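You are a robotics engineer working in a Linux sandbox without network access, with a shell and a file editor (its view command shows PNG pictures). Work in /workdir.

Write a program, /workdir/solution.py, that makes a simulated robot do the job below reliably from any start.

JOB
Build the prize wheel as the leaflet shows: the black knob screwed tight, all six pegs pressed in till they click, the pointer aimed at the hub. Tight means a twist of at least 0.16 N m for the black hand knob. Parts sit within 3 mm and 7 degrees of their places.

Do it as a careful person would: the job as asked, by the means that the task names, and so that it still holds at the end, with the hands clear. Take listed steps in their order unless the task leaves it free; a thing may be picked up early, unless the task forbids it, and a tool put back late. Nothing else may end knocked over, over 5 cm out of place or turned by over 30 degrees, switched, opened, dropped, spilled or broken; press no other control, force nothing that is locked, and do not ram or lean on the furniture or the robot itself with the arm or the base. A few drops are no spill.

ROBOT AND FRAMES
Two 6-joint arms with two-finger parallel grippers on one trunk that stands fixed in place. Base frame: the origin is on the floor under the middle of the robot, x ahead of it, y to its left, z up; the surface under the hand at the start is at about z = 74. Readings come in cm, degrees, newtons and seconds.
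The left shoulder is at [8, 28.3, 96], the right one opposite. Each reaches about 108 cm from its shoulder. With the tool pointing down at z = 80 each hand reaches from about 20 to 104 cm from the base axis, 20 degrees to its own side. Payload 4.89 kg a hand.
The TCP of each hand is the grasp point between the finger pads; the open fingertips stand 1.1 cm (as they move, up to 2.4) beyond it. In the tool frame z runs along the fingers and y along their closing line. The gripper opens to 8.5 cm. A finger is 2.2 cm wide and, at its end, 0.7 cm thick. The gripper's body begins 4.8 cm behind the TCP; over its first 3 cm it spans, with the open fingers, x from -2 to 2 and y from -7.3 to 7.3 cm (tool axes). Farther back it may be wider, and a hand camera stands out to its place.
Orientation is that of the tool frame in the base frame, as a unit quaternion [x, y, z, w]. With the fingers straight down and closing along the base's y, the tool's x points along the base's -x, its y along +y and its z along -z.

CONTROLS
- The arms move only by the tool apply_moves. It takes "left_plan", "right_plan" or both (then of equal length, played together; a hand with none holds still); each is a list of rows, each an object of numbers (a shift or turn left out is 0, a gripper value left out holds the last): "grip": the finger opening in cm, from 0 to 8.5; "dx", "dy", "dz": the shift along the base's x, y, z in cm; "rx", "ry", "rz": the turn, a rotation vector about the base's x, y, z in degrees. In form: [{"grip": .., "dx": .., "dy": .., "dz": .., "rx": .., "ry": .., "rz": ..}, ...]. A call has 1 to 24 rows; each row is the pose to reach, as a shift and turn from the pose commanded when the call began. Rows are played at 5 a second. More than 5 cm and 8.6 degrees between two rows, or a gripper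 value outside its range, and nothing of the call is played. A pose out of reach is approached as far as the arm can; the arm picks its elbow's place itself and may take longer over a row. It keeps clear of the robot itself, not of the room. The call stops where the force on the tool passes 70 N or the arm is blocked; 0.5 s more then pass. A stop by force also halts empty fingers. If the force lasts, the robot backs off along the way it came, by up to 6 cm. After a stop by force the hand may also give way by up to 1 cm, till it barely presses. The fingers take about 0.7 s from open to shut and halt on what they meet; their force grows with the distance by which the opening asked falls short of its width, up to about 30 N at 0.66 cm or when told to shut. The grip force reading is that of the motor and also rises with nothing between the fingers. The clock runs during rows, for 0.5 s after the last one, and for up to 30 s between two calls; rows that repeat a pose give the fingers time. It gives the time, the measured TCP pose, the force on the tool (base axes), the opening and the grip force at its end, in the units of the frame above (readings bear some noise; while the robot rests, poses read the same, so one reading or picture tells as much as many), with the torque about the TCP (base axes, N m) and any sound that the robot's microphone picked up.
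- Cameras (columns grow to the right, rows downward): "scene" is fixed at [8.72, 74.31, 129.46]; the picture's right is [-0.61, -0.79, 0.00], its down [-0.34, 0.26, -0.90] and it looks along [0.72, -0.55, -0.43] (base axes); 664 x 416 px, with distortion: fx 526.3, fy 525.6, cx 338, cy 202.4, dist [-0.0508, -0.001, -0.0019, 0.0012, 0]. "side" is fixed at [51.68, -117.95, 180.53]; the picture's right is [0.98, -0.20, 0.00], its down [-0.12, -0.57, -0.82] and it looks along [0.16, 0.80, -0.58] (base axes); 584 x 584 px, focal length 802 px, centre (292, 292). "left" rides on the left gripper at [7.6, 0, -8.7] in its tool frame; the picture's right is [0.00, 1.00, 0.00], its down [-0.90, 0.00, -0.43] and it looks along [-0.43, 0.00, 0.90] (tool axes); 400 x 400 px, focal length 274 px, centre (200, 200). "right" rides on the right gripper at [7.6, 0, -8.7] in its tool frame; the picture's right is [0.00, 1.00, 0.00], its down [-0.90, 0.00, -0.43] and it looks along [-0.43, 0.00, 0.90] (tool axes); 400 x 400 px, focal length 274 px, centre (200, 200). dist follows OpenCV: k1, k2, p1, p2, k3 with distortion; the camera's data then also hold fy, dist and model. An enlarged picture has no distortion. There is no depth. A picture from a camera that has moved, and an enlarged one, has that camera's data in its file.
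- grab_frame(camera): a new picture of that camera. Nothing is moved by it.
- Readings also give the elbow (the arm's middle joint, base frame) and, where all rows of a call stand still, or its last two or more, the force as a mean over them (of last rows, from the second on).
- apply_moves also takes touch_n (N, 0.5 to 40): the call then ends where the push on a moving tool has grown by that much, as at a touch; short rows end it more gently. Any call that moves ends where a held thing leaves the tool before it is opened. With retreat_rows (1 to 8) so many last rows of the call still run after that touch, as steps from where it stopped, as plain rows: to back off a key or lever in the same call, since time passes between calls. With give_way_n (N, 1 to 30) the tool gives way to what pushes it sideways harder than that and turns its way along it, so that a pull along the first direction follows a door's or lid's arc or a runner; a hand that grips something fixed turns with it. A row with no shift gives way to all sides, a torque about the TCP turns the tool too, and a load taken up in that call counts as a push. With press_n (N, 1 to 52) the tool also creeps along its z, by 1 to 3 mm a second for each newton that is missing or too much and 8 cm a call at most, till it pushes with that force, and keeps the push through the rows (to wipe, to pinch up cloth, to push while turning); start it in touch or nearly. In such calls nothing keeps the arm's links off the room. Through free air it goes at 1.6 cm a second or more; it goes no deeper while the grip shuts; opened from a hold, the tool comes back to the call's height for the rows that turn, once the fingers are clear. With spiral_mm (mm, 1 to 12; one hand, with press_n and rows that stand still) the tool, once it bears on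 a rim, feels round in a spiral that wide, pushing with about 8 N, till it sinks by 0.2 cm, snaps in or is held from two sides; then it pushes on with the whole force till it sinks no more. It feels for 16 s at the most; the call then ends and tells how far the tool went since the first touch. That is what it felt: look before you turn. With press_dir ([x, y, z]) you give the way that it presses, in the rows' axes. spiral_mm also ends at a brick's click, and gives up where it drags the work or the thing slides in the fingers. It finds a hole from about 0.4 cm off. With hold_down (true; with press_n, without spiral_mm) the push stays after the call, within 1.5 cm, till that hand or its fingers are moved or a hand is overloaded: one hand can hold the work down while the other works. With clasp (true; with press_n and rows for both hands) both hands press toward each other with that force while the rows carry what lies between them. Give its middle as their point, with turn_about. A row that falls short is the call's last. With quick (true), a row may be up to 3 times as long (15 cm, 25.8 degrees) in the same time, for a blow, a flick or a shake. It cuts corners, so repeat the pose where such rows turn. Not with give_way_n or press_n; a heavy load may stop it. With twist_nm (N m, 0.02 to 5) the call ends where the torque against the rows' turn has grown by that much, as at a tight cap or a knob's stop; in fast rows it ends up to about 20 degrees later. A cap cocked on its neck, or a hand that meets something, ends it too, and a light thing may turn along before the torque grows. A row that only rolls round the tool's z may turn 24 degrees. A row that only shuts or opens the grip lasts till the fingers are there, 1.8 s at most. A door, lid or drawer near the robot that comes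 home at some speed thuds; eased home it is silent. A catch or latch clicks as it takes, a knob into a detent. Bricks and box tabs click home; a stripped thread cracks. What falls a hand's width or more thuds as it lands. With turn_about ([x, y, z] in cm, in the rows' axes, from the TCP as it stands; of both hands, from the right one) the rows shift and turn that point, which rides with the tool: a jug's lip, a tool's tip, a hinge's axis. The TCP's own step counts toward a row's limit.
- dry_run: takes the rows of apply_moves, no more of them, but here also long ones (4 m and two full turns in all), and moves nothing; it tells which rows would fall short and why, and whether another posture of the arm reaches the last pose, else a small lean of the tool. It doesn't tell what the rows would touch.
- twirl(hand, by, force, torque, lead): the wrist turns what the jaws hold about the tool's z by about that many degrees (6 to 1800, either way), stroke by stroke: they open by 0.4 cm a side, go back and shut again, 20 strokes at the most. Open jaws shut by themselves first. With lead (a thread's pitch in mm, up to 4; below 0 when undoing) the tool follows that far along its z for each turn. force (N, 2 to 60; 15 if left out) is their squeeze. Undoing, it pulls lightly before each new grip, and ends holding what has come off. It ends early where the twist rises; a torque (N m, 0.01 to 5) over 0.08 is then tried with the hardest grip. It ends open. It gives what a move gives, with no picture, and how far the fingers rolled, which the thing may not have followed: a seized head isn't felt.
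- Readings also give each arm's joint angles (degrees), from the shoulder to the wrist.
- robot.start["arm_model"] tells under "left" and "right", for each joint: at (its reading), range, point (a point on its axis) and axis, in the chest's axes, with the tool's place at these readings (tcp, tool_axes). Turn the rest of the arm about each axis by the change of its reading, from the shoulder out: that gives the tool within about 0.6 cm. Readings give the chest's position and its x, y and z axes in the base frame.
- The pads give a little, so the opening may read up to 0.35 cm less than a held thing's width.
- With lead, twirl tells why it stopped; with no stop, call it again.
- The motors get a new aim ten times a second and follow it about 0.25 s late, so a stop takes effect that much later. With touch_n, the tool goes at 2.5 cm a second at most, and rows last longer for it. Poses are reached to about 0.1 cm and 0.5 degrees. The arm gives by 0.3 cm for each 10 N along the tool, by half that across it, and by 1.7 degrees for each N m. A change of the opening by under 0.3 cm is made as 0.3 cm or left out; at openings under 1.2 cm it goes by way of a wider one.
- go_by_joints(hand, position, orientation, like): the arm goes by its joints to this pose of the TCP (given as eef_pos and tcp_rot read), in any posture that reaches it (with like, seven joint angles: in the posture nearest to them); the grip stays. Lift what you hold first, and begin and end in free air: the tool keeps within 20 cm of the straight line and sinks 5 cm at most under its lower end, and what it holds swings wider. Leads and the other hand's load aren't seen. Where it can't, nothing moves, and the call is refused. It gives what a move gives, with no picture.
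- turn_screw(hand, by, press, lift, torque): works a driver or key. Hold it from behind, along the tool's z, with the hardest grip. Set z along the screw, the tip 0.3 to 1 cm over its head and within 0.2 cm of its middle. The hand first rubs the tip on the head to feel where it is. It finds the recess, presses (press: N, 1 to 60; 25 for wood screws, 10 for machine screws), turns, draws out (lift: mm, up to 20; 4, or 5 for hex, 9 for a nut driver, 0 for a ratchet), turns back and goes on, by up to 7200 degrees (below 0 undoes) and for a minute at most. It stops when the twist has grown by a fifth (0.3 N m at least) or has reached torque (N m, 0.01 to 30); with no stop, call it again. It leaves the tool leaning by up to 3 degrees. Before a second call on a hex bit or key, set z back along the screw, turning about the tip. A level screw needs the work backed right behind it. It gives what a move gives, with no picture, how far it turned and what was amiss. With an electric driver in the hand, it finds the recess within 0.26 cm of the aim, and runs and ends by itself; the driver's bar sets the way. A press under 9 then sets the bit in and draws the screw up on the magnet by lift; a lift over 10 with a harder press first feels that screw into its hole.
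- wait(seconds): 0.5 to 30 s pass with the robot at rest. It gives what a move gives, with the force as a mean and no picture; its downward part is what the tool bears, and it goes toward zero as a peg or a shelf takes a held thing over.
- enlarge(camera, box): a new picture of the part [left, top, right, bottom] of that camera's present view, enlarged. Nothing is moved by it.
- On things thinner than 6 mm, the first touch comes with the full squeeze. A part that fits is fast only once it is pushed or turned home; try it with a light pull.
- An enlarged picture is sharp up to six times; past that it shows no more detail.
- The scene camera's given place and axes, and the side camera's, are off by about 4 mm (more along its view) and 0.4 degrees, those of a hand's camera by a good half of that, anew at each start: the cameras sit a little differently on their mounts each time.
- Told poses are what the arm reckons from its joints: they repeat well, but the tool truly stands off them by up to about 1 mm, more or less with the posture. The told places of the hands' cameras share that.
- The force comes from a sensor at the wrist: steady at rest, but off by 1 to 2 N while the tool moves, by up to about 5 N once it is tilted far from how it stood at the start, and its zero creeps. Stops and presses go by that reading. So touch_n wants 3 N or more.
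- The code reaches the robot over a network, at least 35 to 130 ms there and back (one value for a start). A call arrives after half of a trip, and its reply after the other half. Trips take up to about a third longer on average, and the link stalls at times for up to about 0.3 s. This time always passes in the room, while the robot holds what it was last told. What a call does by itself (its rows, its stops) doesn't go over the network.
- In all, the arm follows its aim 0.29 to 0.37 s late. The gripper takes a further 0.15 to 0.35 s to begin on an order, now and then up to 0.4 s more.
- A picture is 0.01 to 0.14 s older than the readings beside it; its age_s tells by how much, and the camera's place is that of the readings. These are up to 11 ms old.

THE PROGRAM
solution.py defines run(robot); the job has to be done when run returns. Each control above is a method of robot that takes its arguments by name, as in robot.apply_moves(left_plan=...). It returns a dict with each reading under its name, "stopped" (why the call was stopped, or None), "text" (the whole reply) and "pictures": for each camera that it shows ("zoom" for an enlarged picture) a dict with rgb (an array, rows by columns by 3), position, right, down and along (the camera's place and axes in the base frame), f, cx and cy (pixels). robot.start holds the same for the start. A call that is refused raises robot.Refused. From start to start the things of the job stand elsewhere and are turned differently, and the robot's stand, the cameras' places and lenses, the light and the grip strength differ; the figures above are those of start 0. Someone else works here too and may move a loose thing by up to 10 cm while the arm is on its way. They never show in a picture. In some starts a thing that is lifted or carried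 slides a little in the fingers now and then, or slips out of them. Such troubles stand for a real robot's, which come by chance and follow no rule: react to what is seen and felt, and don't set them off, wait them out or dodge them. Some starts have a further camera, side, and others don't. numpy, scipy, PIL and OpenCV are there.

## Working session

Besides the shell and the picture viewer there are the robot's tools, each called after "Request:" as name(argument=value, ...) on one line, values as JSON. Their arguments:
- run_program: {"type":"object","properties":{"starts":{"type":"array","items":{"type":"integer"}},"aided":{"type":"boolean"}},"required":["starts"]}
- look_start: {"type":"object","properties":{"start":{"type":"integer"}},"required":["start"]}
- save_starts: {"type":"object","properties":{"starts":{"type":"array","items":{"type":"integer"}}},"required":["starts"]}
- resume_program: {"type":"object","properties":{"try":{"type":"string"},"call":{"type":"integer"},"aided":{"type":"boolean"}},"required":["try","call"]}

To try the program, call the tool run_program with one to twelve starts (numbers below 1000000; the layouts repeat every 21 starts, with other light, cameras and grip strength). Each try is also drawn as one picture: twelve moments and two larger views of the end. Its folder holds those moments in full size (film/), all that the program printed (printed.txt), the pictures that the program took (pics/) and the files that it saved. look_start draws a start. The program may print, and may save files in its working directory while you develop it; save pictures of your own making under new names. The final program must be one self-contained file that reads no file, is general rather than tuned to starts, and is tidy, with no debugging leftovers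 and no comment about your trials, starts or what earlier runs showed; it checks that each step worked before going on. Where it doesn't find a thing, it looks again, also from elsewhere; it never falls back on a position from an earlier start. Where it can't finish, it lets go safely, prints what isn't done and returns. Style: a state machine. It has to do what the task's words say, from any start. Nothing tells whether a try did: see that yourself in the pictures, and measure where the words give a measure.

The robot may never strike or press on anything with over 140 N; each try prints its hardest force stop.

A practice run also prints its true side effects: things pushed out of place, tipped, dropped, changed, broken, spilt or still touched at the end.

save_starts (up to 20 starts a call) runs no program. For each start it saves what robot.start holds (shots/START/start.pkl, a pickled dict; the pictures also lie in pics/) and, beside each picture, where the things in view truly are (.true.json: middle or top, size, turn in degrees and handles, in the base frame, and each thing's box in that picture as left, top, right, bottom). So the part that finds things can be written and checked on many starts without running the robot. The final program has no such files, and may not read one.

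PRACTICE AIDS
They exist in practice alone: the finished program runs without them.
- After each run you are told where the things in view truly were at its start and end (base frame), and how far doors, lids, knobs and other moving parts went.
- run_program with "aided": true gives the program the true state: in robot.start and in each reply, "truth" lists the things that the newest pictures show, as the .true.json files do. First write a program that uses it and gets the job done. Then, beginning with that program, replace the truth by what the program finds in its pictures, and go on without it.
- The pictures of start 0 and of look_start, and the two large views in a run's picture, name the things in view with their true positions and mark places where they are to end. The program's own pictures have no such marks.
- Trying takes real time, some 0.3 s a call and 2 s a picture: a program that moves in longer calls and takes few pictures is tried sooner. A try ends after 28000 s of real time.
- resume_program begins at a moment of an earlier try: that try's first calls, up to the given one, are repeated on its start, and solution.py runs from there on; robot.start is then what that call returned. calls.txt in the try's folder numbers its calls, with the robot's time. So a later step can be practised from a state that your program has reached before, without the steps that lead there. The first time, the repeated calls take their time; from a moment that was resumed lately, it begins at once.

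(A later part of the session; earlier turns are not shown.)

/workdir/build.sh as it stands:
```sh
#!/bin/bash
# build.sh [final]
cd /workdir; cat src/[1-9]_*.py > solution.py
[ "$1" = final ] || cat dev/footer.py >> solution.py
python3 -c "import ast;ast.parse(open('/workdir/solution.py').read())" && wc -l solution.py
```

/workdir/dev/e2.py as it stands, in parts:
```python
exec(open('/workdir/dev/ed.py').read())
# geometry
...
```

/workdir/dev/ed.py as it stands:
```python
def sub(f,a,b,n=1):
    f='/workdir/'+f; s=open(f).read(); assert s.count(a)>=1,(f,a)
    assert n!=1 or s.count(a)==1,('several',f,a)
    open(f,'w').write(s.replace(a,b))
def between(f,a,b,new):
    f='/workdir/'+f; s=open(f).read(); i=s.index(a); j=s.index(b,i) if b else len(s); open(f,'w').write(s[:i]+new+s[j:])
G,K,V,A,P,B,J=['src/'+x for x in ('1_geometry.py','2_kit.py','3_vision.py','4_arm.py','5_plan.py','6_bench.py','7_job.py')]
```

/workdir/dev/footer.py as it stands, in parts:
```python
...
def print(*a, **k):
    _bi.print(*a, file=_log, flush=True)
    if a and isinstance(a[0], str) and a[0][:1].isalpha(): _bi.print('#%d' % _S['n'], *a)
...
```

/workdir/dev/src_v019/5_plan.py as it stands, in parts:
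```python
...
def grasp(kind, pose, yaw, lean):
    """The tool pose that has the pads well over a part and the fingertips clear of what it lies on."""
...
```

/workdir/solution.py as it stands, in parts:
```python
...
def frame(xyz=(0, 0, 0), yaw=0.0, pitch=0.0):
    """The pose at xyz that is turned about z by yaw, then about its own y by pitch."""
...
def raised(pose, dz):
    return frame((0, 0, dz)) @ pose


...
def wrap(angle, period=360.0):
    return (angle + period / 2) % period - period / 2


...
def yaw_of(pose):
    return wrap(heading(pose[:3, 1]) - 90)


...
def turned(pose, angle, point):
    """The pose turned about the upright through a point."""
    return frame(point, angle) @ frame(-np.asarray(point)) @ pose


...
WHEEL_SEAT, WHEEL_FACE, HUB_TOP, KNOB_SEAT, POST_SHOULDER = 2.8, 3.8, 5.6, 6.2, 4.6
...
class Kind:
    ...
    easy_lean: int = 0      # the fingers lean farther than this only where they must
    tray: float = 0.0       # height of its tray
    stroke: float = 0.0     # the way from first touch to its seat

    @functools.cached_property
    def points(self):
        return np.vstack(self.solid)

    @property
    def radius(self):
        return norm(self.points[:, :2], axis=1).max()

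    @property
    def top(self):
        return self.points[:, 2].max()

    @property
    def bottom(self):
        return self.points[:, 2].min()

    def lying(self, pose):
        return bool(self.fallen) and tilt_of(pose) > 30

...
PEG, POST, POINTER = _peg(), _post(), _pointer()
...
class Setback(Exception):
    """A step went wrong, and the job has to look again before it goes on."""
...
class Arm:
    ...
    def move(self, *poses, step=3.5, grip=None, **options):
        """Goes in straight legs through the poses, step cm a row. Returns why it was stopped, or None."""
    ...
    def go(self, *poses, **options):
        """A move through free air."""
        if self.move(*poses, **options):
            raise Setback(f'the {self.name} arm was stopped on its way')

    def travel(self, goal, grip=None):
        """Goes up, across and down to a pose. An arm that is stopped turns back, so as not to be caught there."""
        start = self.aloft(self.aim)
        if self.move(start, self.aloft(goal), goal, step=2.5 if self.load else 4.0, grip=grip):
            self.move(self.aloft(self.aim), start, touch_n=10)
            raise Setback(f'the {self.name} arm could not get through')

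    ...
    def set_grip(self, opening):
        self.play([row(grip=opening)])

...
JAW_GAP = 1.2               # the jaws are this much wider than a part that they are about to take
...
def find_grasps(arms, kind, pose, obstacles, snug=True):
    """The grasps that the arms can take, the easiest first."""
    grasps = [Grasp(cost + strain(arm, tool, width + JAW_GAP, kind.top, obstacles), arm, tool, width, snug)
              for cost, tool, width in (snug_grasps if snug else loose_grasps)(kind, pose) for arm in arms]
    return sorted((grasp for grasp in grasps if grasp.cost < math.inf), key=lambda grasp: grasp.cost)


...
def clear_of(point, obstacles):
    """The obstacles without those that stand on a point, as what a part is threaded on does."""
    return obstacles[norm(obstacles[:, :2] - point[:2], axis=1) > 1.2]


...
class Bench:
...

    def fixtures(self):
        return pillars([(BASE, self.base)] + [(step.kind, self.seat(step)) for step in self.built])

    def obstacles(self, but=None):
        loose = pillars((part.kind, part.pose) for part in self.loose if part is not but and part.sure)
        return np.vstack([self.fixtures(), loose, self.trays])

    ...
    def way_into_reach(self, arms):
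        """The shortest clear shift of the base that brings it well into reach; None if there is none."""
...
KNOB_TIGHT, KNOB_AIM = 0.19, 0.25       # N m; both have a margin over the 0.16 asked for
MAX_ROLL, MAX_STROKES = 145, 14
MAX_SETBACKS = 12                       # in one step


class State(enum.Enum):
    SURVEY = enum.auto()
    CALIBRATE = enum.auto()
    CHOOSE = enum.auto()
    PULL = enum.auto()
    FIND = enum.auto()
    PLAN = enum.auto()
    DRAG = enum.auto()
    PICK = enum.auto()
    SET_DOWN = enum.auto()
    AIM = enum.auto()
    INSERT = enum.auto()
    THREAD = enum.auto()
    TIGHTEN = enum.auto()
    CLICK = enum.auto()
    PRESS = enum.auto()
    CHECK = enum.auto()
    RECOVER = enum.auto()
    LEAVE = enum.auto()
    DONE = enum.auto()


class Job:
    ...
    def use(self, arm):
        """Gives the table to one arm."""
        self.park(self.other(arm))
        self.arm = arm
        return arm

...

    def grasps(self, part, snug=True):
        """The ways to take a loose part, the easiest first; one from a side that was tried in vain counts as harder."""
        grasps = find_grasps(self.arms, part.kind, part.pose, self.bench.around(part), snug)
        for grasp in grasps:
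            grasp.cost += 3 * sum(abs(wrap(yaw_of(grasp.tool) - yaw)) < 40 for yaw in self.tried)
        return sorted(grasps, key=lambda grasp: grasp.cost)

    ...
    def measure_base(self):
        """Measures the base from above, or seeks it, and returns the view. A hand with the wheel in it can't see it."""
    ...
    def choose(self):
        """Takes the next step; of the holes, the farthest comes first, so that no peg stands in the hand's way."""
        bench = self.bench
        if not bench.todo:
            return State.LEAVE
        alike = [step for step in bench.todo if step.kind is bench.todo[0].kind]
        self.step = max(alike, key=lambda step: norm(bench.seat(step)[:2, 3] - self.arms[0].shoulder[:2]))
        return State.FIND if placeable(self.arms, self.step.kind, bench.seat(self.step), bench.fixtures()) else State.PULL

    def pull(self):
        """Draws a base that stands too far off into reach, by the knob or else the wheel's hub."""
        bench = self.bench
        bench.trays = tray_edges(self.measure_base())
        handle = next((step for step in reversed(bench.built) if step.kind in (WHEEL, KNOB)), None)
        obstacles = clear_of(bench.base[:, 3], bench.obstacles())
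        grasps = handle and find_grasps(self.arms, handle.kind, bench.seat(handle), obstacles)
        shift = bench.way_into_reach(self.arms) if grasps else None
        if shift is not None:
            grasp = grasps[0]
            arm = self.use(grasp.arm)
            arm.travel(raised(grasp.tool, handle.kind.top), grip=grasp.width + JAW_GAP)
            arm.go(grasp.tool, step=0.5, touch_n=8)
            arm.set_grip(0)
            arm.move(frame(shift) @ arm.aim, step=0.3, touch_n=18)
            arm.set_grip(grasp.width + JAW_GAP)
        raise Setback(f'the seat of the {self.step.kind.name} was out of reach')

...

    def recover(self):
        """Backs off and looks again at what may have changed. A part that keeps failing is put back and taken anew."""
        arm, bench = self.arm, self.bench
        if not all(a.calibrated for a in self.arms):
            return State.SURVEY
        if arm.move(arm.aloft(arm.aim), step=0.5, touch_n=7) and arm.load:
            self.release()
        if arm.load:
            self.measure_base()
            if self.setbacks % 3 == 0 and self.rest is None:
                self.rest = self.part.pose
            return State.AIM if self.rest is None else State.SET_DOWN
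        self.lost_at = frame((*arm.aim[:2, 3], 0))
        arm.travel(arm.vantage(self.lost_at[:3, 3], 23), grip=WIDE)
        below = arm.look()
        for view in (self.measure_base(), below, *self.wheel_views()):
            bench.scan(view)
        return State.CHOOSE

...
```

View /workdir/dev/a.png

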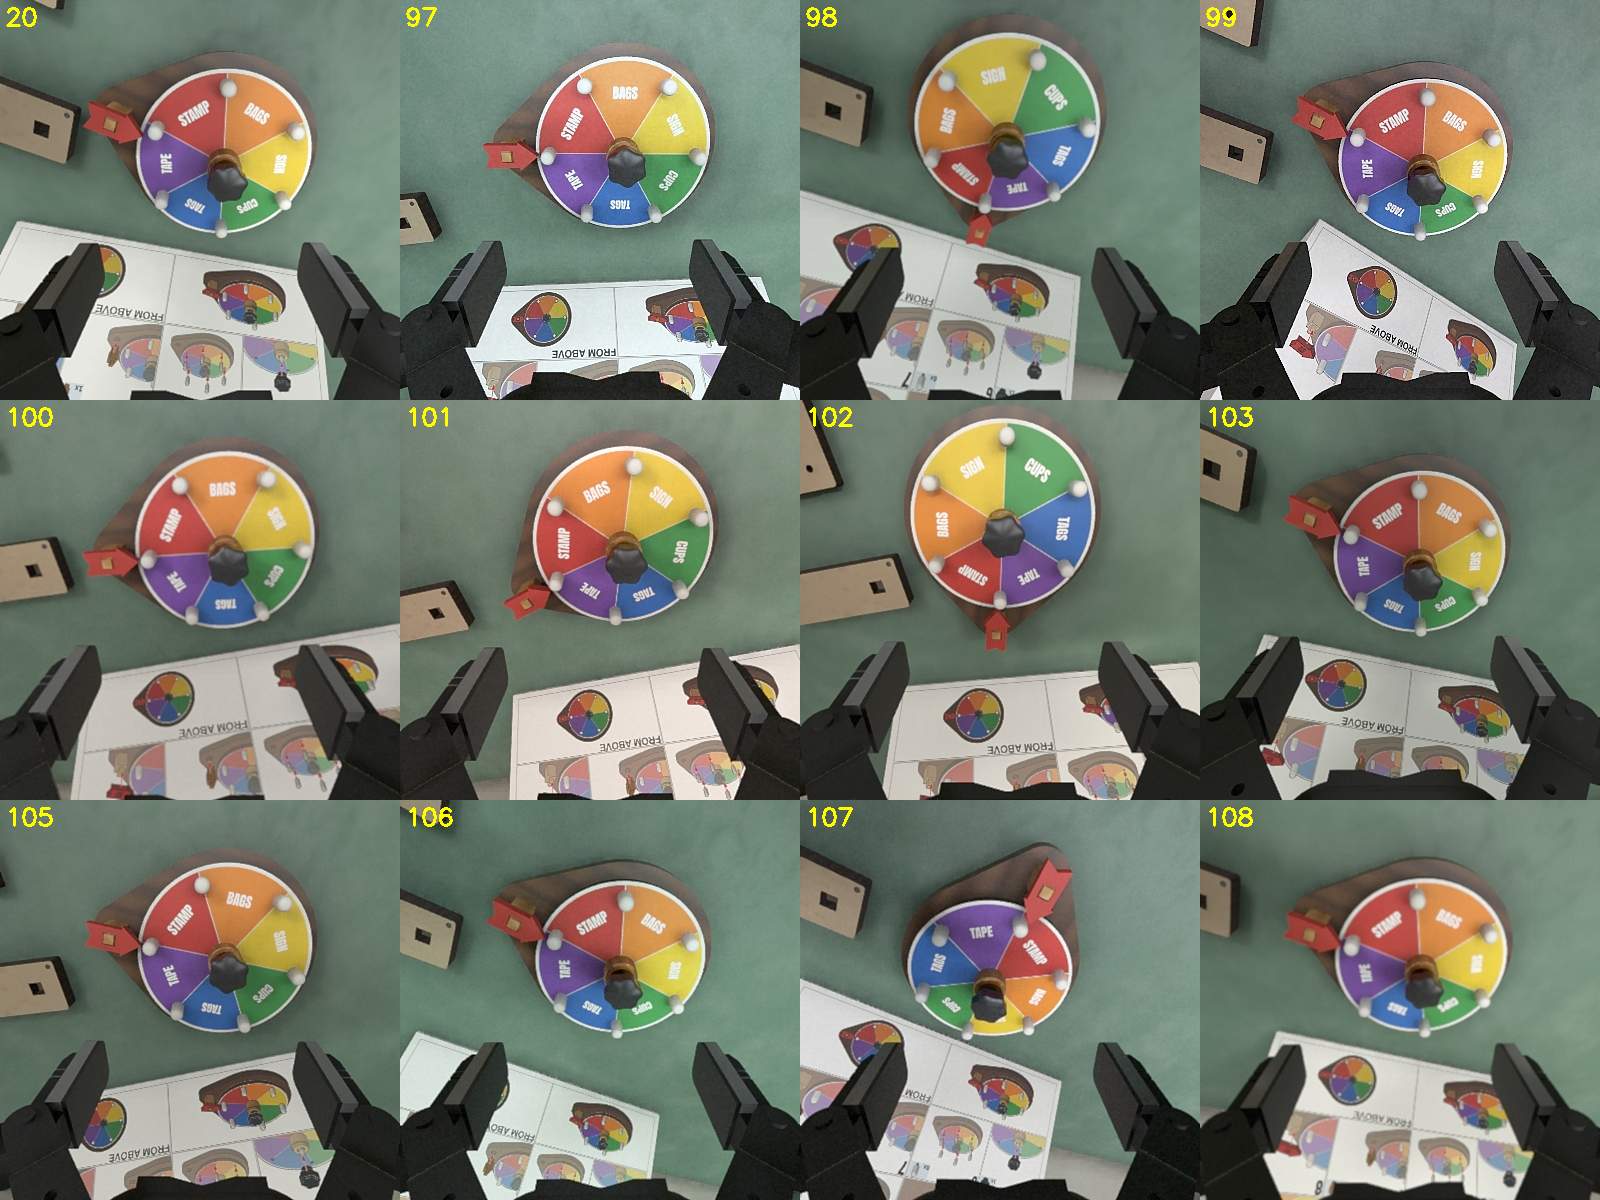

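```bash
cd /workdir && cat > /tmp/e.py <<'E'
exec(open('/workdir/dev/ed.py').read())
sub(B,"""    def fixtures(self):
""","""    @property
    def drift(self):
        \"\"\"How far the wheel has turned from where the leaflet shows it.\"\"\"
        return wrap(yaw_of(self.wheel) - yaw_of(self.base))

    def fixtures(self):
""")
sub(J,"""    RECOVER = enum.auto()
""","""    TURN_BACK = enum.auto()
    RECOVER = enum.auto()
""")
sub(J,"""MAX_ROLL, MAX_STROKES = 145, 14
""","""MAX_ROLL, MAX_STROKES = 145, 14
MAX_DRIFT = 3.5                         # degrees that the wheel may be left turned
""")
sub(J,"""    def grasps(self, part, snug=True):
""","""    def handles(self, step):
        \"\"\"The ways to take hold of a fitted part, the easiest first.\"\"\"
        seat = self.bench.seat(step)
        return find_grasps(self.arms, step.kind, seat, clear_of(seat[:, 3], self.bench.obstacles()))

    def haul(self, kind, grasp, motion):
        \"\"\"Takes hold of a fitted part, gives it a level motion and lets go.\"\"\"
        arm = self.use(grasp.arm)
        arm.travel(raised(grasp.tool, kind.top), grip=grasp.width + JAW_GAP)
        arm.go(grasp.tool, step=0.5, touch_n=8)
        arm.set_grip(0)
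        arm.move(motion @ arm.aim, step=0.3, touch_n=18)
        arm.set_grip(grasp.width + JAW_GAP)

    def grasps(self, part, snug=True):
""")
between(J,"        obstacles = clear_of(bench.base[:, 3], bench.obstacles())","        raise Setback(f'the seat of the {self.step.kind.name} was out of reach')","""        grasps = handle and self.handles(handle)
        shift = bench.way_into_reach(self.arms) if grasps else None
        if shift is not None:
            self.haul(handle.kind, grasps[0], frame(shift))
""")
sub(J,"""        if not bench.todo:
            return State.LEAVE
""","""        if not bench.todo:
            return State.TURN_BACK
""")
sub(J,"""    def recover(self):
""","""    def turn_back(self):
        \"\"\"Where the work has turned the wheel, turns it back by a peg.\"\"\"
        bench = self.bench
        for _ in range(2):
            pegs = [step for step in bench.built if step.kind is PEG and abs(bench.drift) > MAX_DRIFT]
            if grasps := [grasp for step in pegs for grasp in self.handles(step)]:
                self.haul(PEG, min(grasps, key=lambda grasp: grasp.cost), turned(frame(), -bench.drift, bench.wheel[:3, 3]))
                self.measure_base()
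        if abs(bench.drift) > MAX_DRIFT:
            print(f'the wheel is still turned by {bench.drift:.0f} degrees')
        return State.LEAVE

    def recover(self):
""")
E
python3 /tmp/e.py && ./build.sh final && python3 /tmp/u.py | grep -v "^def"; cat > dev/exp_turn.py <<'E'

# ---- experiment: fit the wheel turned
import random as _rnd
_leaflet = leaflet
def leaflet():
    steps = _leaflet(); a = _rnd.choice((-1, 1)) * _rnd.uniform(5, 14)
    steps[1].offset = frame((0, 0, WHEEL_SEAT), a); print('TURNED by %.1f' % a)
    return steps
E
./build.sh && cat dev/exp_turn.py >> solution.py
```

```text
1868 solution.py
1967 solution.py
```

Request:
run_program(starts=[20,97,98,101,107,108], aided=true)

```text
start 20: the program ran to its end; ended at 817 s after 387 calls; force stops 0; side effects: none; picture: runs/042_start20/film.png
truly, at the start (base frame, cm): walnut wheel base middle [84.3, 5.2, 77.6], turned -92.0 degrees; white bearing disc middle [66.3, 11.5, 74.4], turned 89.0 degrees; rainbow wheel middle [80.1, 31.4, 75.4], turned -162.0 degrees; thick brass washer middle [88.5, -21.5, 76.3], turned -90.0 degrees; square pointer post middle [88.5, -11.3, 77.3], turned -90.0 degrees; red pointer middle [88.7, -16.9, 76.6], turned 2.0 degrees; white wheel peg middle [71.2, -13.4, 76.2], turned -90.0 degrees; white wheel peg middle [75.8, -13.4, 76.2], turned -90.0 degrees; white wheel peg middle [71.2, -18.0, 76.2], turned -90.0 degrees; white wheel peg middle [75.8, -18.0, 76.2], turned -90.0 degrees; white wheel peg middle [71.2, -22.6, 76.2], turned -90.0 degrees; white wheel peg middle [75.8, -22.6, 76.2], turned -90.0 degrees; black hand knob middle [66.6, -5.5, 75.3], turned -110.0 degrees
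truly, at the end (base frame, cm): walnut wheel base middle [84.0, 5.2, 77.6], turned -99.0 degrees; white bearing disc middle [84.4, 7.1, 76.4], turned 81.0 degrees; rainbow wheel middle [84.3, 7.0, 78.2], turned -98.0 degrees; thick brass washer middle [84.3, 7.0, 79.8], turned -1.0 degrees; square pointer post middle [82.5, -4.0, 77.2], turned -9.0 degrees; red pointer middle [82.5, -3.7, 79.1], turned -99.0 degrees; white wheel peg middle [90.1, 2.5, 78.5], turned -69.0 degrees; white wheel peg middle [85.4, 14.4, 78.4], turned -67.0 degrees; white wheel peg middle [91.2, 9.8, 78.4], turned -68.0 degrees; white wheel peg middle [77.4, 4.3, 78.4], turned -69.0 degrees; white wheel peg middle [83.2, -0.3, 78.4], turned -69.0 degrees; white wheel peg middle [78.5, 11.6, 78.4], turned -53.0 degrees; black hand knob middle [84.3, 7.0, 81.5], turned -89.0 degrees; gold ball finial middle [68.5, 57.0, 75.1], turned -90.0 degrees; gold ball finial middle [68.5, 62.5, 75.1], turned -90.0 degrees; candy chalkboard middle [68.5, 71.3, 78.4], turned -90.0 degrees
#0 TURNED by -6.7
#385 the prize wheel is built: the knob bore 0.25 N m, 6 pegs were heard to click

start 97: the program ran to its end; ended at 831 s after 389 calls; force stops 0; side effects: none; picture: runs/042_start97/film.png
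truly, at the start (base frame, cm): walnut wheel base middle [87.5, 19.0, 77.6], turned -93.0 degrees; white bearing disc middle [69.1, 22.5, 74.4], turned -53.0 degrees; rainbow wheel middle [87.8, 47.2, 75.4], turned -100.0 degrees; thick brass washer middle [93.5, -16.5, 76.3], turned -90.0 degrees; square pointer post middle [93.5, -6.3, 77.3], turned -90.0 degrees; red pointer middle [93.5, -11.7, 76.6], turned -2.0 degrees; white wheel peg middle [76.2, -8.4, 76.2], turned -90.0 degrees; white wheel peg middle [80.8, -8.4, 76.2], turned -90.0 degrees; white wheel peg middle [76.2, -13.0, 76.2], turned -90.0 degrees; white wheel peg middle [80.8, -13.0, 76.2], turned -90.0 degrees; white wheel peg middle [76.2, -17.6, 76.2], turned -90.0 degrees; white wheel peg middle [80.8, -17.6, 76.2], turned -90.0 degrees; black hand knob middle [79.8, -1.2, 75.3], turned 136.0 degrees
truly, at the end (base frame, cm): walnut wheel base middle [87.4, 19.0, 77.6], turned -93.0 degrees; white bearing disc middle [87.6, 20.9, 76.4], turned -60.0 degrees; rainbow wheel middle [87.5, 20.9, 78.2], turned -93.0 degrees; thick brass washer middle [87.6, 20.9, 79.8], turned -130.0 degrees; square pointer post middle [86.9, 9.7, 77.2], turned -3.0 degrees; red pointer middle [86.9, 10.1, 79.1], turned -93.0 degrees; white wheel peg middle [94.1, 24.2, 78.5], turned -81.0 degrees; white wheel peg middle [87.1, 13.5, 78.4], turned -64.0 degrees; white wheel peg middle [93.7, 16.9, 78.5], turned -80.0 degrees; white wheel peg middle [80.9, 17.6, 78.4], turned -79.0 degrees; white wheel peg middle [88.0, 28.3, 78.5], turned -64.0 degrees; white wheel peg middle [81.4, 25.0, 78.4], turned -66.0 degrees; black hand knob middle [87.5, 20.9, 81.5], turned 154.0 degrees; gold ball finial middle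 [73.5, 62.0, 75.1], turned -90.0 degrees; gold ball finial middle [73.5, 67.5, 75.1], turned -90.0 degrees
#0 TURNED by 6.9
#387 the prize wheel is built: the knob bore 0.27 N m, 6 pegs were heard to click

start 98: the program ran to its end; ended at 834 s after 387 calls; force stops 0; side effects: none; picture: runs/042_start98/film.png
truly, at the start (base frame, cm): walnut wheel base middle [85.9, 5.5, 77.6], turned 6.0 degrees; white bearing disc middle [84.3, 22.5, 74.4], turned -14.0 degrees; rainbow wheel middle [87.4, 40.6, 75.4], turned 83.0 degrees; thick brass washer middle [89.1, -22.6, 76.3], turned -36.0 degrees; square pointer post middle [88.5, -11.3, 77.3], turned -90.0 degrees; red pointer middle [88.8, -16.8, 76.6], turned 5.0 degrees; white wheel peg middle [71.2, -13.4, 76.2], turned -90.0 degrees; white wheel peg middle [75.8, -13.4, 76.2], turned -90.0 degrees; white wheel peg middle [71.2, -18.0, 76.2], turned -90.0 degrees; white wheel peg middle [75.8, -18.0, 76.2], turned -90.0 degrees; white wheel peg middle [71.2, -22.6, 76.2], turned -90.0 degrees; white wheel peg middle [75.8, -22.6, 76.2], turned -90.0 degrees; black hand knob middle [65.1, 11.1, 75.3], turned 40.0 degrees
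truly, at the end (base frame, cm): walnut wheel base middle [85.9, 5.5, 77.6], turned 7.0 degrees; white bearing disc middle [84.0, 5.3, 76.4], turned -38.0 degrees; rainbow wheel middle [84.0, 5.3, 78.2], turned 8.0 degrees; thick brass washer middle [84.0, 5.3, 79.8], turned 27.0 degrees; square pointer post middle [95.1, 6.7, 77.2], turned -83.0 degrees; red pointer middle [94.7, 6.6, 79.1], turned 7.0 degrees; white wheel peg middle [88.6, -0.5, 78.4], turned -100.0 degrees; white wheel peg middle [91.4, 6.4, 78.4], turned -85.0 degrees; white wheel peg middle [86.8, 12.2, 78.4], turned -83.0 degrees; white wheel peg middle [79.5, 11.2, 78.4], turned -82.0 degrees; white wheel peg middle [76.7, 4.3, 78.4], turned -71.0 degrees; white wheel peg middle [81.3, -1.5, 78.4], turned -85.0 degrees; black hand knob middle [84.0, 5.3, 81.5], turned 78.0 degrees; orange candy cup middle [77.5, 60.0, 75.7], turned -90.0 degrees
#0 TURNED by 5.9
#385 the prize wheel is built: the knob bore 0.25 N m, 6 pegs were heard to click

start 101: the program ran to its end; ended at 904 s after 426 calls; force stops 0; side effects: none; picture: runs/042_start101/film.png
truly, at the start (base frame, cm): walnut wheel base middle [90.2, 10.2, 77.6], turned -73.0 degrees; white bearing disc middle [71.2, 22.1, 74.4], turned -177.0 degrees; rainbow wheel middle [88.5, 38.4, 75.4], turned -23.0 degrees; thick brass washer middle [93.5, -21.5, 76.3], turned -90.0 degrees; square pointer post middle [93.5, -11.3, 77.3], turned -90.0 degrees; red pointer middle [93.1, -16.5, 76.6], turned 0.0 degrees; white wheel peg middle [76.2, -13.4, 76.2], turned -90.0 degrees; white wheel peg middle [80.8, -13.4, 76.2], turned -90.0 degrees; white wheel peg middle [76.2, -18.0, 76.2], turned -90.0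 degrees; white wheel peg middle [80.8, -18.0, 76.2], turned -90.0 degrees; white wheel peg middle [76.2, -22.6, 76.2], turned -90.0 degrees; white wheel peg middle [80.8, -22.6, 76.2], turned -90.0 degrees; black hand knob middle [69.2, -6.0, 75.3], turned 26.0 degrees
truly, at the end (base frame, cm): walnut wheel base middle [90.1, 10.2, 77.6], turned -76.0 degrees; white bearing disc middle [89.7, 12.1, 76.4], turned 166.0 degrees; rainbow wheel middle [89.7, 12.0, 78.2], turned -75.0 degrees; thick brass washer middle [89.7, 12.0, 79.8], turned -21.0 degrees; square pointer post middle [92.5, 1.3, 77.2], turned -166.0 degrees; red pointer middle [92.3, 1.6, 79.1], turned -75.0 degrees; white wheel peg middle [96.8, 10.1, 78.4], turned -79.0 degrees; white wheel peg middle [94.9, 17.3, 78.4], turned -62.0 degrees; white wheel peg middle [91.6, 4.9, 78.4], turned -93.0 degrees; white wheel peg middle [87.8, 19.2, 78.4], turned -78.0 degrees; white wheel peg middle [82.5, 14.0, 78.4], turned -60.0 degrees; white wheel peg middle [84.4, 6.8, 78.4], turned -76.0 degrees; black hand knob middle [89.6, 12.1, 81.5], turned 57.0 degrees; gold ball finial middle [73.5, 57.0, 75.1], turned -90.0 degrees; gold ball finial middle [73.5, 62.5, 75.1], turned -90.0 degrees; candy chalkboard middle [73.5, 71.3, 78.4], turned -90.0 degrees
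#0 TURNED by 5.6
#424 the prize wheel is built: the knob bore 0.25 N m, 6 pegs were heard to click

start 107: the program ran to its end; ended at 815 s after 388 calls; force stops 0; side effects: none; picture: runs/042_start107/film.png
truly, at the start (base frame, cm): walnut wheel base middle [86.5, 15.8, 77.6], turned -176.0 degrees; white bearing disc middle [73.4, 36.7, 74.4], turned 16.0 degrees; rainbow wheel middle [88.1, 45.7, 75.4], turned 171.0 degrees; thick brass washer middle [88.5, -11.5, 76.3], turned -90.0 degrees; square pointer post middle [88.5, -1.3, 77.3], turned -90.0 degrees; red pointer middle [88.5, -5.6, 76.6], turned -4.0 degrees; white wheel peg middle [71.2, -3.4, 76.2], turned -90.0 degrees; white wheel peg middle [75.8, -3.4, 76.2], turned -90.0 degrees; white wheel peg middle [71.2, -8.0, 76.2], turned -90.0 degrees; white wheel peg middle [75.8, -8.0, 76.2], turned -90.0 degrees; white wheel peg middle [71.2, -12.6, 76.2], turned -90.0 degrees; white wheel peg middle [75.8, -12.6, 76.2], turned -90.0 degrees; black hand knob middle [68.3, 15.3, 75.3], turned -150.0 degrees
truly, at the end (base frame, cm): walnut wheel base middle [86.5, 16.0, 77.6], turned 180.0 degrees; rainbow wheel middle [88.4, 16.0, 78.2], turned 180.0 degrees; thick brass washer middle [88.4, 16.0, 79.8], turned -66.0 degrees; square pointer post middle [77.2, 16.1, 77.2], turned -90.0 degrees; red pointer middle [77.5, 16.1, 79.1], turned 180.0 degrees; white wheel peg middle [95.8, 16.0, 78.4], turned -76.0 degrees; white wheel peg middle [92.1, 22.4, 78.4], turned -61.0 degrees; white wheel peg middle [84.7, 22.4, 78.4], turned -75.0 degrees; white wheel peg middle [84.6, 9.6, 78.4], turned -91.0 degrees; white wheel peg middle [92.0, 9.6, 78.4], turned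 -61.0 degrees; white wheel peg middle [81.0, 16.0, 78.4], turned -76.0 degrees; black hand knob middle [88.4, 16.0, 81.5], turned -117.0 degrees
#0 TURNED by 5.6
#386 the prize wheel is built: the knob bore 0.28 N m, 6 pegs were heard to click

start 108: the program ran to its end; ended at 863 s after 391 calls; force stops 0; side effects: none; picture: runs/042_start108/film.png
truly, at the start (base frame, cm): walnut wheel base middle [87.0, 4.1, 77.6], turned -92.0 degrees; white bearing disc middle [67.1, 12.7, 74.4], turned 119.0 degrees; rainbow wheel middle [77.4, 30.9, 75.4], turned 11.0 degrees; thick brass washer middle [88.5, -25.9, 76.3], turned -89.0 degrees; square pointer post middle [88.5, -16.3, 77.3], turned -90.0 degrees; red pointer middle [88.1, -21.5, 76.6], turned 0.0 degrees; white wheel peg middle [71.2, -18.4, 76.2], turned -90.0 degrees; white wheel peg middle [75.8, -18.4, 76.2], turned -90.0 degrees; white wheel peg middle [71.2, -23.0, 76.2], turned -90.0 degrees; white wheel peg middle [75.8, -23.0, 76.2], turned -90.0 degrees; white wheel peg middle [71.2, -27.6, 76.2], turned -90.0 degrees; white wheel peg middle [75.8, -27.6, 76.2], turned -90.0 degrees; black hand knob middle [68.9, 2.1, 75.3], turned 132.0 degrees; gold ball finial middle [68.5, 52.0, 75.1], turned -90.0 degrees; orange candy cup middle [77.5, 55.0, 75.7], turned -90.0 degrees; gold ball finial middle [68.5, 57.5, 75.1], turned -90.0 degrees
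truly, at the end (base frame, cm): walnut wheel base middle [86.9, 4.1, 77.6], turned -93.0 degrees; white bearing disc middle [87.1, 6.0, 76.4], turned 114.0 degrees; rainbow wheel middle [87.1, 6.0, 78.2], turned -92.0 degrees; thick brass washer middle [87.1, 6.0, 79.8], turned 2.0 degrees; square pointer post middle [86.5, -5.2, 77.2], turned -3.0 degrees; red pointer middle [86.5, -4.9, 79.1], turned -92.0 degrees; white wheel peg middle [87.4, 13.4, 78.4], turned -78.0 degrees; white wheel peg middle [86.7, -1.4, 78.4], turned -93.0 degrees; white wheel peg middle [93.6, 9.4, 78.4], turned -63.0 degrees; white wheel peg middle [80.5, 2.6, 78.4], turned -81.0 degrees; white wheel peg middle [93.3, 2.0, 78.4], turned -79.0 degrees; white wheel peg middle [80.8, 10.0, 78.4], turned -80.0 degrees; black hand knob middle [87.0, 6.0, 81.5], turned 154.0 degrees; gold ball finial middle [68.5, 52.0, 75.1], turned -90.0 degrees; gold ball finial middle [68.5, 57.5, 75.1], turned -90.0 degrees; candy chalkboard middle [68.5, 66.3, 78.4], turned -90.0 degrees
#0 TURNED by 10.2
#389 the prize wheel is built: the knob bore 0.25 N m, 6 pegs were heard to click
```

```bash
cd /workdir && for s in 20 97 98 101 107 108; do echo "=== $s"; sed -n '/^== turn_back/,$p' runs/042_start$s/log.txt | grep -vE "^ +fit" | cut -c1-150; done; echo; sed -n '/^== tighten/,/^== check/p' runs/042_start20/log.txt | tail -22 | cut -c1-170
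```

```text
=== 20
== turn_back pointer  cpu 42
   #374 t795 r  [48.91 -39.49 25.48 y-20.0 l0.8] F[ 1.1  0.9 -1. ] T[-0.15, 0.18, 0.0] o8.48  
   #375 t797 r  [43.98 -45.99 25.99 y-26.2 l0.0] F[ 1.1  1.8 -0.2] T[-0.24, 0.19, 0.0] o8.48  
   #376 t802 l  [77.05 5.56 12.71 y-18.2 l0.1] F[-0.8  0.6  1.7] T[-0.1, -0.1, -0.01] o2.48  
   #377 t803 l  [77.03 5.62 8.73 y-18.2 l0.1] F[0.1 0.2 0.6] T[-0.05, 0.04, 0.0] o2.48  
   #378 t805 l {'touch_n': 8} [77.05 5.60 6.57 y-18.2 l0.1] F[-0.8  1.   0.5] T[-0.15, -0.09, 0.01] o2.48  
   #379 t806 l  [77.05 5.60 6.58 y-18.2 l0.1] F[-0.8  0.6  0.7] T[-0.07, -0.11, 0.01] o1.29  
   #380 t808 l {'touch_n': 18} [77.39 4.41 6.60 y-9.2 l-0.0] F[-1.5  1.7  1.8] T[-0.2, -0.15, 0.01] o1.29  
   #381 t809 l  [77.37 4.40 6.49 y-9.2 l-0.0] F[-0.9  1.1  0.7] T[-0.17, -0.12, -0.01] o2.44  
   #382 t812 l  [83.81 4.61 21.96 y-16.7 l0.0] F[-0.9  0.2  0.4] T[-0.05, -0.09, 0.0] o8.48  
        -> [84.37 7.16 2.80 y-108.3 t0.0]
        -> [84.37 7.17 0.00 y-99.2 t0.0]
        -> [84.37 7.17 0.00 y-99.2 t0.0]
== leave pointer  cpu 43
   #384 t816 l  [45.90 44.04 25.79 y24.6 l0.1] F[-0.6  0.3  0.7] T[-0.05, -0.06, 0.0] o8.48  
   #385 t818 l  [43.98 46.01 25.98 y26.6 l0.1] F[-0.2 -0.6  0.3] T[0.07, -0.02, 0.0] o8.48  
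the prize wheel is built: the knob bore 0.25 N m, 6 pegs were heard to click
=== 97
== turn_back pointer  cpu 39
   #380 t818 l  [87.11 28.35 8.76 y2.9 l0.1] F[-1.  -0.4  0.2] T[0.05, -0.15, 0.02] o2.48  
   #381 t820 l {'touch_n': 8} [87.13 28.33 6.63 y2.9 l0.1] F[-1.  -0.6  0.2] T[0.07, -0.14, 0.01] o2.48  
   #382 t821 l  [87.11 28.31 6.56 y2.9 l0.1] F[-1.1 -0.8  0.6] T[0.09, -0.16, 0.01] o1.28  
   #383 t823 l {'touch_n': 18} [87.94 28.31 6.54 y-2.7 l0.0] F[-1.5  0.2 -0.1] T[0.03, -0.19, -0.01] o1.28  
   #384 t824 l  [87.93 28.31 6.54 y-2.7 l0.0] F[-1.5 -0.2 -0.2] T[0.01, -0.22, 0.01] o2.48  
   #385 t826 l  [87.32 18.41 21.99 y-6.9 l0.0] F[-0.9 -0.1  0. ] T[0.0, -0.12, 0.0] o8.51  
        -> [87.53 20.95 2.80 y-87.3 t0.0]
        -> [87.47 20.92 0.00 y-93.1 t0.0]
        -> [87.47 20.92 0.00 y-93.1 t0.0]
== leave pointer  cpu 40
   #387 t831 l  [43.98 45.94 25.98 y26.3 l0.1] F[-0.6 -0.7  0.3] T[0.1, -0.08, -0.01] o8.51  
the prize wheel is built: the knob bore 0.27 N m, 6 pegs were heard to click
=== 98
== turn_back pointer  cpu 40
   #374 t812 r  [49.02 -39.51 25.43 y-19.9 l1.2] F[ 0.6  0.4 -0.1] T[-0.04, 0.09, -0.01] o8.53  
   #375 t814 r  [44.02 -45.99 26.01 y-26.5 l-0.1] F[1.  0.8 0.2] T[-0.08, 0.15, -0.01] o8.53  
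   #376 t818 l  [76.68 3.75 12.76 y-18.1 l-0.1] F[0.  0.2 0. ] T[-0.01, -0.02, 0.0] o2.52  
   #377 t819 l  [76.66 3.74 8.78 y-18.1 l-0.0] F[ 0.1 -0.3 -0.2] T[0.08, 0.0, 0.0] o2.52  
   #378 t821 l {'touch_n': 8} [76.65 3.75 6.59 y-18.1 l-0.0] F[-0.1 -0.6  0.5] T[0.11, -0.01, 0.0] o2.52  
   #379 t823 l  [76.65 3.76 6.59 y-18.1 l-0.0] F[-0.1 -0.4  0. ] T[0.11, 0.02, 0.02] o1.28  
   #380 t824 l {'touch_n': 18} [76.60 4.34 6.59 y-23.0 l0.1] F[-0.2 -1.4 -0.3] T[0.17, -0.11, -0.01] o1.28  
   #381 t825 l  [76.60 4.34 6.59 y-23.0 l0.1] F[-0.5 -1.4 -0.3] T[0.23, -0.1, 0.01] o2.55  
   #382 t828 l  [84.51 6.09 21.92 y-15.6 l4.7] F[-0.4 -0.3 -0.4] T[0.07, -0.08, 0.01] o8.47  
        -> [84.04 5.34 2.80 y11.7 t0.0]
        -> [84.02 5.33 0.00 y7.5 t0.0]
        -> [84.02 5.33 0.00 y7.5 t0.0]
== leave pointer  cpu 41
   #384 t833 l  [43.95 45.97 25.96 y26.6 l-0.3] F[ 0.3 -0.7 -0.1] T[0.14, 0.04, -0.01] o8.47  
   #385 t834 l  [43.99 45.97 25.96 y26.6 l-0.3] F[ 0.2 -0.8 -0.3] T[0.16, 0.03, -0.01] o8.47  
the prize wheel is built: the knob bore 0.25 N m, 6 pegs were heard to click
=== 101
== turn_back pointer  cpu 43
   #416 t889 l  [86.96 18.98 8.81 y-8.5 l-0.0] F[ 0.1 -0.7 -0.3] T[0.12, 0.03, 0.03] o2.48  
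   #417 t891 l {'touch_n': 8} [86.97 18.95 6.60 y-8.6 l-0.0] F[-0.5  0.4  0.2] T[-0.02, -0.08, 0.03] o2.48  
   #418 t893 l  [86.98 18.96 6.53 y-8.6 l-0.0] F[-0.7 -0.5 -0.1] T[0.07, -0.07, 0.04] o1.27  
   #419 t895 l {'touch_n': 18} [87.77 19.19 6.54 y-15.1 l-0.1] F[-0.2  0.   0.1] T[0.11, -0.05, 0.05] o1.27  
   #420 t896 l  [87.77 19.19 6.54 y-15.1 l-0.1] F[-0.1 -0.8  0. ] T[0.12, -0.03, 0.04] o2.48  
   #421 t898 l  [88.30 10.06 21.87 y-12.6 l5.1] F[ 0.5 -0.3 -0.2] T[0.05, 0.1, 0.03] o8.53  
        -> [89.64 12.05 2.80 y-68.8 t0.0]
        -> [89.59 12.06 0.00 y-75.4 t0.0]
        -> [89.59 12.06 0.00 y-75.4 t0.0]
== leave pointer  cpu 44
   #423 t903 l  [43.94 45.99 26.02 y26.7 l0.1] F[ 0.7 -0.3 -0.1] T[0.07, 0.1, 0.03] o8.53  
   #424 t904 l  [44.03 45.99 25.96 y26.7 l0.1] F[ 0.6 -0.4 -0.1] T[0.06, 0.07, 0.02] o8.53  
the prize wheel is built: the knob bore 0.25 N m, 6 pegs were heard to click
=== 107
== turn_back pointer  cpu 36
   #379 t801 l  [83.95 21.88 8.77 y-7.9 l-0.2] F[-0.1  0.7  0.4] T[-0.09, -0.03, 0.03] o2.51  
   #380 t803 l {'touch_n': 8} [83.99 21.88 6.62 y-8.0 l-0.2] F[0.4 0.7 0.9] T[-0.07, 0.04, 0.03] o2.51  
   #381 t804 l  [83.99 21.88 6.63 y-8.0 l-0.1] F[0.3 0.8 1.2] T[-0.06, 0.02, 0.03] o1.27  
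   #382 t806 l {'touch_n': 18} [84.76 22.39 6.63 y-15.3 l-0.2] F[ 0.1 -0.5  0.5] T[-0.14, -0.07, -0.01] o1.27  
   #383 t808 l  [84.75 22.39 6.63 y-15.3 l0.2] F[0.  0.8 0.3] T[-0.09, -0.03, 0.0] o2.48  
   #384 t810 l  [85.86 15.97 21.98 y-8.8 l0.2] F[0.2 0.8 0.5] T[-0.08, 0.02, 0.0] o8.53  
        -> [88.39 16.01 2.80 y-172.7 t0.0]
        -> [88.38 15.98 0.00 y179.7 t0.0]
        -> [88.38 15.98 -0.00 y179.7 t0.0]
== leave pointer  cpu 37
   #386 t814 l  [44.03 45.98 25.99 y26.3 l-0.1] F[0.3 0.6 1.1] T[-0.04, 0.01, 0.01] o8.53  
the prize wheel is built: the knob bore 0.28 N m, 6 pegs were heard to click
=== 108
== turn_back pointer  cpu 42
   #381 t847 r  [80.98 1.56 8.78 y21.8 l-0.2] F[-0.4  0.4 -0.5] T[-0.05, -0.07, 0.0] o2.52  
   #382 t849 r {'touch_n': 8} [80.99 1.56 6.61 y21.8 l-0.2] F[-0.1 -0.1  0.2] T[0.02, -0.04, -0.01] o2.52  
   #383 t851 r  [80.99 1.56 6.62 y21.8 l-0.2] F[-0.4 -0.1  0.1] T[0.01, -0.08, 0.0] o1.27  
   #384 t853 r {'touch_n': 18} [80.37 2.60 6.61 y12.6 l-0.2] F[-1.  -0.9 -0.5] T[-0.02, 0.01, -0.03] o1.27  
   #385 t854 r  [80.37 2.61 6.62 y12.6 l-0.2] F[-0.4  0.  -0.6] T[0.02, -0.07, -0.01] o2.44  
   #386 t857 r  [83.27 2.11 21.68 y20.9 l10.0] F[-0.2  0.3 -0.4] T[-0.02, -0.05, -0.02] o8.52  
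        -> [87.00 6.02 2.80 y-83.3 t0.0]
        -> [86.96 5.98 0.00 y-92.4 t0.0]
        -> [86.96 5.97 -0.00 y-92.4 t0.0]
== leave pointer  cpu 43
   #388 t862 r  [47.55 -41.63 25.57 y-22.4 l0.8] F[-0.3  0.3 -0.4] T[-0.05, -0.04, -0.01] o8.52  
   #389 t863 r  [43.95 -45.95 26.00 y-26.5 l-0.0] F[-0.1  0.4 -0.6] T[-0.05, -0.03, -0.03] o8.52  
the prize wheel is built: the knob bore 0.25 N m, 6 pegs were heard to click

   #188 t437 l  [84.31 7.17 9.67 y-1.9 l0.1] F[-1.4  0.7  0.6] T[-0.1, -0.18, 0.0] o4.69  
   #189 t441 l  [84.31 7.17 9.64 y139.9 l-0.1] F[-0.9  0.3 -0.1] T[-0.05, -0.12, -0.01] o4.69  
   #190 t443 l  [84.27 7.09 9.65 y139.9 l-0.1] F[-4.  -1.2  0.4] T[-0.1, -0.09, 0.0] o3.53  
   #191 t448 l {'twist_nm': 0.1} [84.39 7.17 9.61 y70.4 l-0.1] F[-1.2  0.7  0.1] T[-0.11, -0.16, 0.05] o3.53  
   #192 t453 l {'twist_nm': 0.1} [84.37 7.12 9.59 y0.3 l-0.2] F[-0.1 -2.1  0. ] T[0.18, -0.07, 0.03] o3.53  
   #193 t457 l {'twist_nm': 0.1} [84.34 7.20 9.56 y-69.2 l-0.2] F[-3.  -0.8  0. ] T[0.24, -0.43, 0.04] o3.53  
   #194 t462 l {'twist_nm': 0.1} [84.32 7.24 9.58 y-139.0 l-0.2] F[-2.2  2.   0.5] T[-0.33, -0.22, 0.01] o3.53  
   #195 t464 l {'twist_nm': 0.1} [84.40 7.25 9.55 y-160.1 l-0.1] F[-3.3  2.7  0.8] T[-0.03, -0.21, 0.03] o3.53  
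   #196 t466 l  [84.40 7.23 9.55 y-160.1 l-0.1] F[-1.   0.2  0.6] T[-0.03, -0.14, 0.0] o4.69  
   #197 t470 l  [84.38 7.14 9.56 y-2.3 l0.1] F[-1.4  0.6 -0.1] T[-0.1, -0.19, -0.01] o4.69  
   #198 t475 l  [84.35 7.13 9.56 y140.1 l-0.1] F[-1.2 -0.1  0.3] T[0.01, -0.15, 0.0] o4.69  
   #199 t477 l  [84.41 7.21 9.60 y140.1 l-0.2] F[1.5 0.8 0.4] T[0.04, -0.17, -0.01] o3.53  
   #200 t482 l {'twist_nm': 0.1} [84.39 7.21 9.58 y70.5 l-0.1] F[-0.6  0.6  0.3] T[-0.08, -0.07, 0.03] o3.53  
   #201 t487 l {'twist_nm': 0.1} [84.39 7.23 9.55 y0.6 l-0.3] F[-4.3  3.3  0.8] T[-0.08, -0.2, 0.04] o3.53  
   #202 t492 l {'twist_nm': 0.1} [84.41 7.18 9.53 y-69.3 l-0.2] F[ 0.6  1.5 -0.4] T[-0.03, -0.21, 0.04] o3.53  
   #203 t494 l {'twist_nm': 0.1} [84.42 7.18 9.52 y-82.6 l-0.2] F[-1.3  0.5 -0.3] T[0.04, -0.19, -0.17] o3.53 STOP stopped in row 5 (left hand): the torque grew by the am
   #204 t495 l  [84.36 7.14 9.52 y-84.5 l0.1] F[ 0.2 -0.2  0.4] T[-0.04, 0.04, 0.16] o3.53  
   #205 t497 l  [84.37 7.14 9.52 y-87.6 l-0.1] F[-1.   0.7  0.2] T[-0.12, -0.15, 0.2] o3.53  
   #206 t498 l  [84.37 7.14 9.52 y-90.5 l-0.1] F[-1.   0.7 -0.1] T[-0.1, -0.14, 0.25] o3.53  
   #207 t500 l  [84.37 7.13 9.52 y-91.0 l-0.1] F[-1.3  0.4 -0.2] T[-0.05, -0.17, 0.0] o4.16  
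   #208 t501 l  [84.38 7.16 12.45 y-91.0 l0.0] F[-0.8  0.7 -0.3] T[-0.1, -0.09, -0.01] o4.16  
== check knob  cpu 20
```

```bash
cd /workdir && cat > /tmp/e.py <<'E'
exec(open('/workdir/dev/ed.py').read())
between(J,"    def turn_back(self):","    def recover(self):",'''    def turn_back(self):
        """Where the work has turned the wheel, turns it back by a peg."""
        bench = self.bench
        for _ in range(2):
            if abs(bench.drift) <= MAX_DRIFT:
                break
            grasps = [grasp for step in bench.built if step.kind is PEG for grasp in self.handles(step)]
            if grasps:
                self.haul(PEG, min(grasps, key=lambda grasp: grasp.cost), turned(frame(), -bench.drift, bench.wheel[:3, 3]))
                self.measure_base()
        if abs(bench.drift) > MAX_DRIFT:
            print(f'not done: the wheel is still turned by {bench.drift:.0f} degrees')
        return State.LEAVE

''')
E
python3 /tmp/e.py && ./build.sh final && python3 /tmp/u.py | grep -v "^def"; diff dev/final_041.py solution.py; md5sum solution.py
```

```text
1870 solution.py
1180a1181,1185
>     @property
>     def drift(self):
>         """How far the wheel has turned from where the leaflet shows it."""
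>         return wrap(yaw_of(self.wheel) - yaw_of(self.base))
> 
1334a1340
> MAX_DRIFT = 3.5                         # degrees that the wheel may be left turned
1354a1361
>     TURN_BACK = enum.auto()
1435a1443,1456
>     def handles(self, step):
>         """The ways to take hold of a fitted part, the easiest first."""
>         seat = self.bench.seat(step)
>         return find_grasps(self.arms, step.kind, seat, clear_of(seat[:, 3], self.bench.obstacles()))
> 
>     def haul(self, kind, grasp, motion):
>         """Takes hold of a fitted part, gives it a level motion and lets go."""
>         arm = self.use(grasp.arm)
>         arm.travel(raised(grasp.tool, kind.top), grip=grasp.width + JAW_GAP)
>         arm.go(grasp.tool, step=0.5, touch_n=8)
>         arm.set_grip(0)
>         arm.move(motion @ arm.aim, step=0.3, touch_n=18)
>         arm.set_grip(grasp.width + JAW_GAP)
> 
1574c1595
<             return State.LEAVE
---
>             return State.TURN_BACK
1584,1585c1605
<         obstacles = clear_of(bench.base[:, 3], bench.obstacles())
<         grasps = handle and find_grasps(self.arms, handle.kind, bench.seat(handle), obstacles)
---
>         grasps = handle and self.handles(handle)
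1588,1594c1608
<             grasp = grasps[0]
<             arm = self.use(grasp.arm)
<             arm.travel(raised(grasp.tool, handle.kind.top), grip=grasp.width + JAW_GAP)
<             arm.go(grasp.tool, step=0.5, touch_n=8)
<             arm.set_grip(0)
<             arm.move(frame(shift) @ arm.aim, step=0.3, touch_n=18)
<             arm.set_grip(grasp.width + JAW_GAP)
---
>             self.haul(handle.kind, grasps[0], frame(shift))
1811a1826,1839
> 
>     def turn_back(self):
>         """Where the work has turned the wheel, turns it back by a peg."""
>         bench = self.bench
>         for _ in range(2):
>             if abs(bench.drift) <= MAX_DRIFT:
>                 break
>             grasps = [grasp for step in bench.built if step.kind is PEG for grasp in self.handles(step)]
>             if grasps:
>                 self.haul(PEG, min(grasps, key=lambda grasp: grasp.cost), turned(frame(), -bench.drift, bench.wheel[:3, 3]))
>                 self.measure_base()
>         if abs(bench.drift) > MAX_DRIFT:
>             print(f'not done: the wheel is still turned by {bench.drift:.0f} degrees')
>         return State.LEAVE
4e677f4efdd7a0f97e9d2c546c1bc9a0  solution.py
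```

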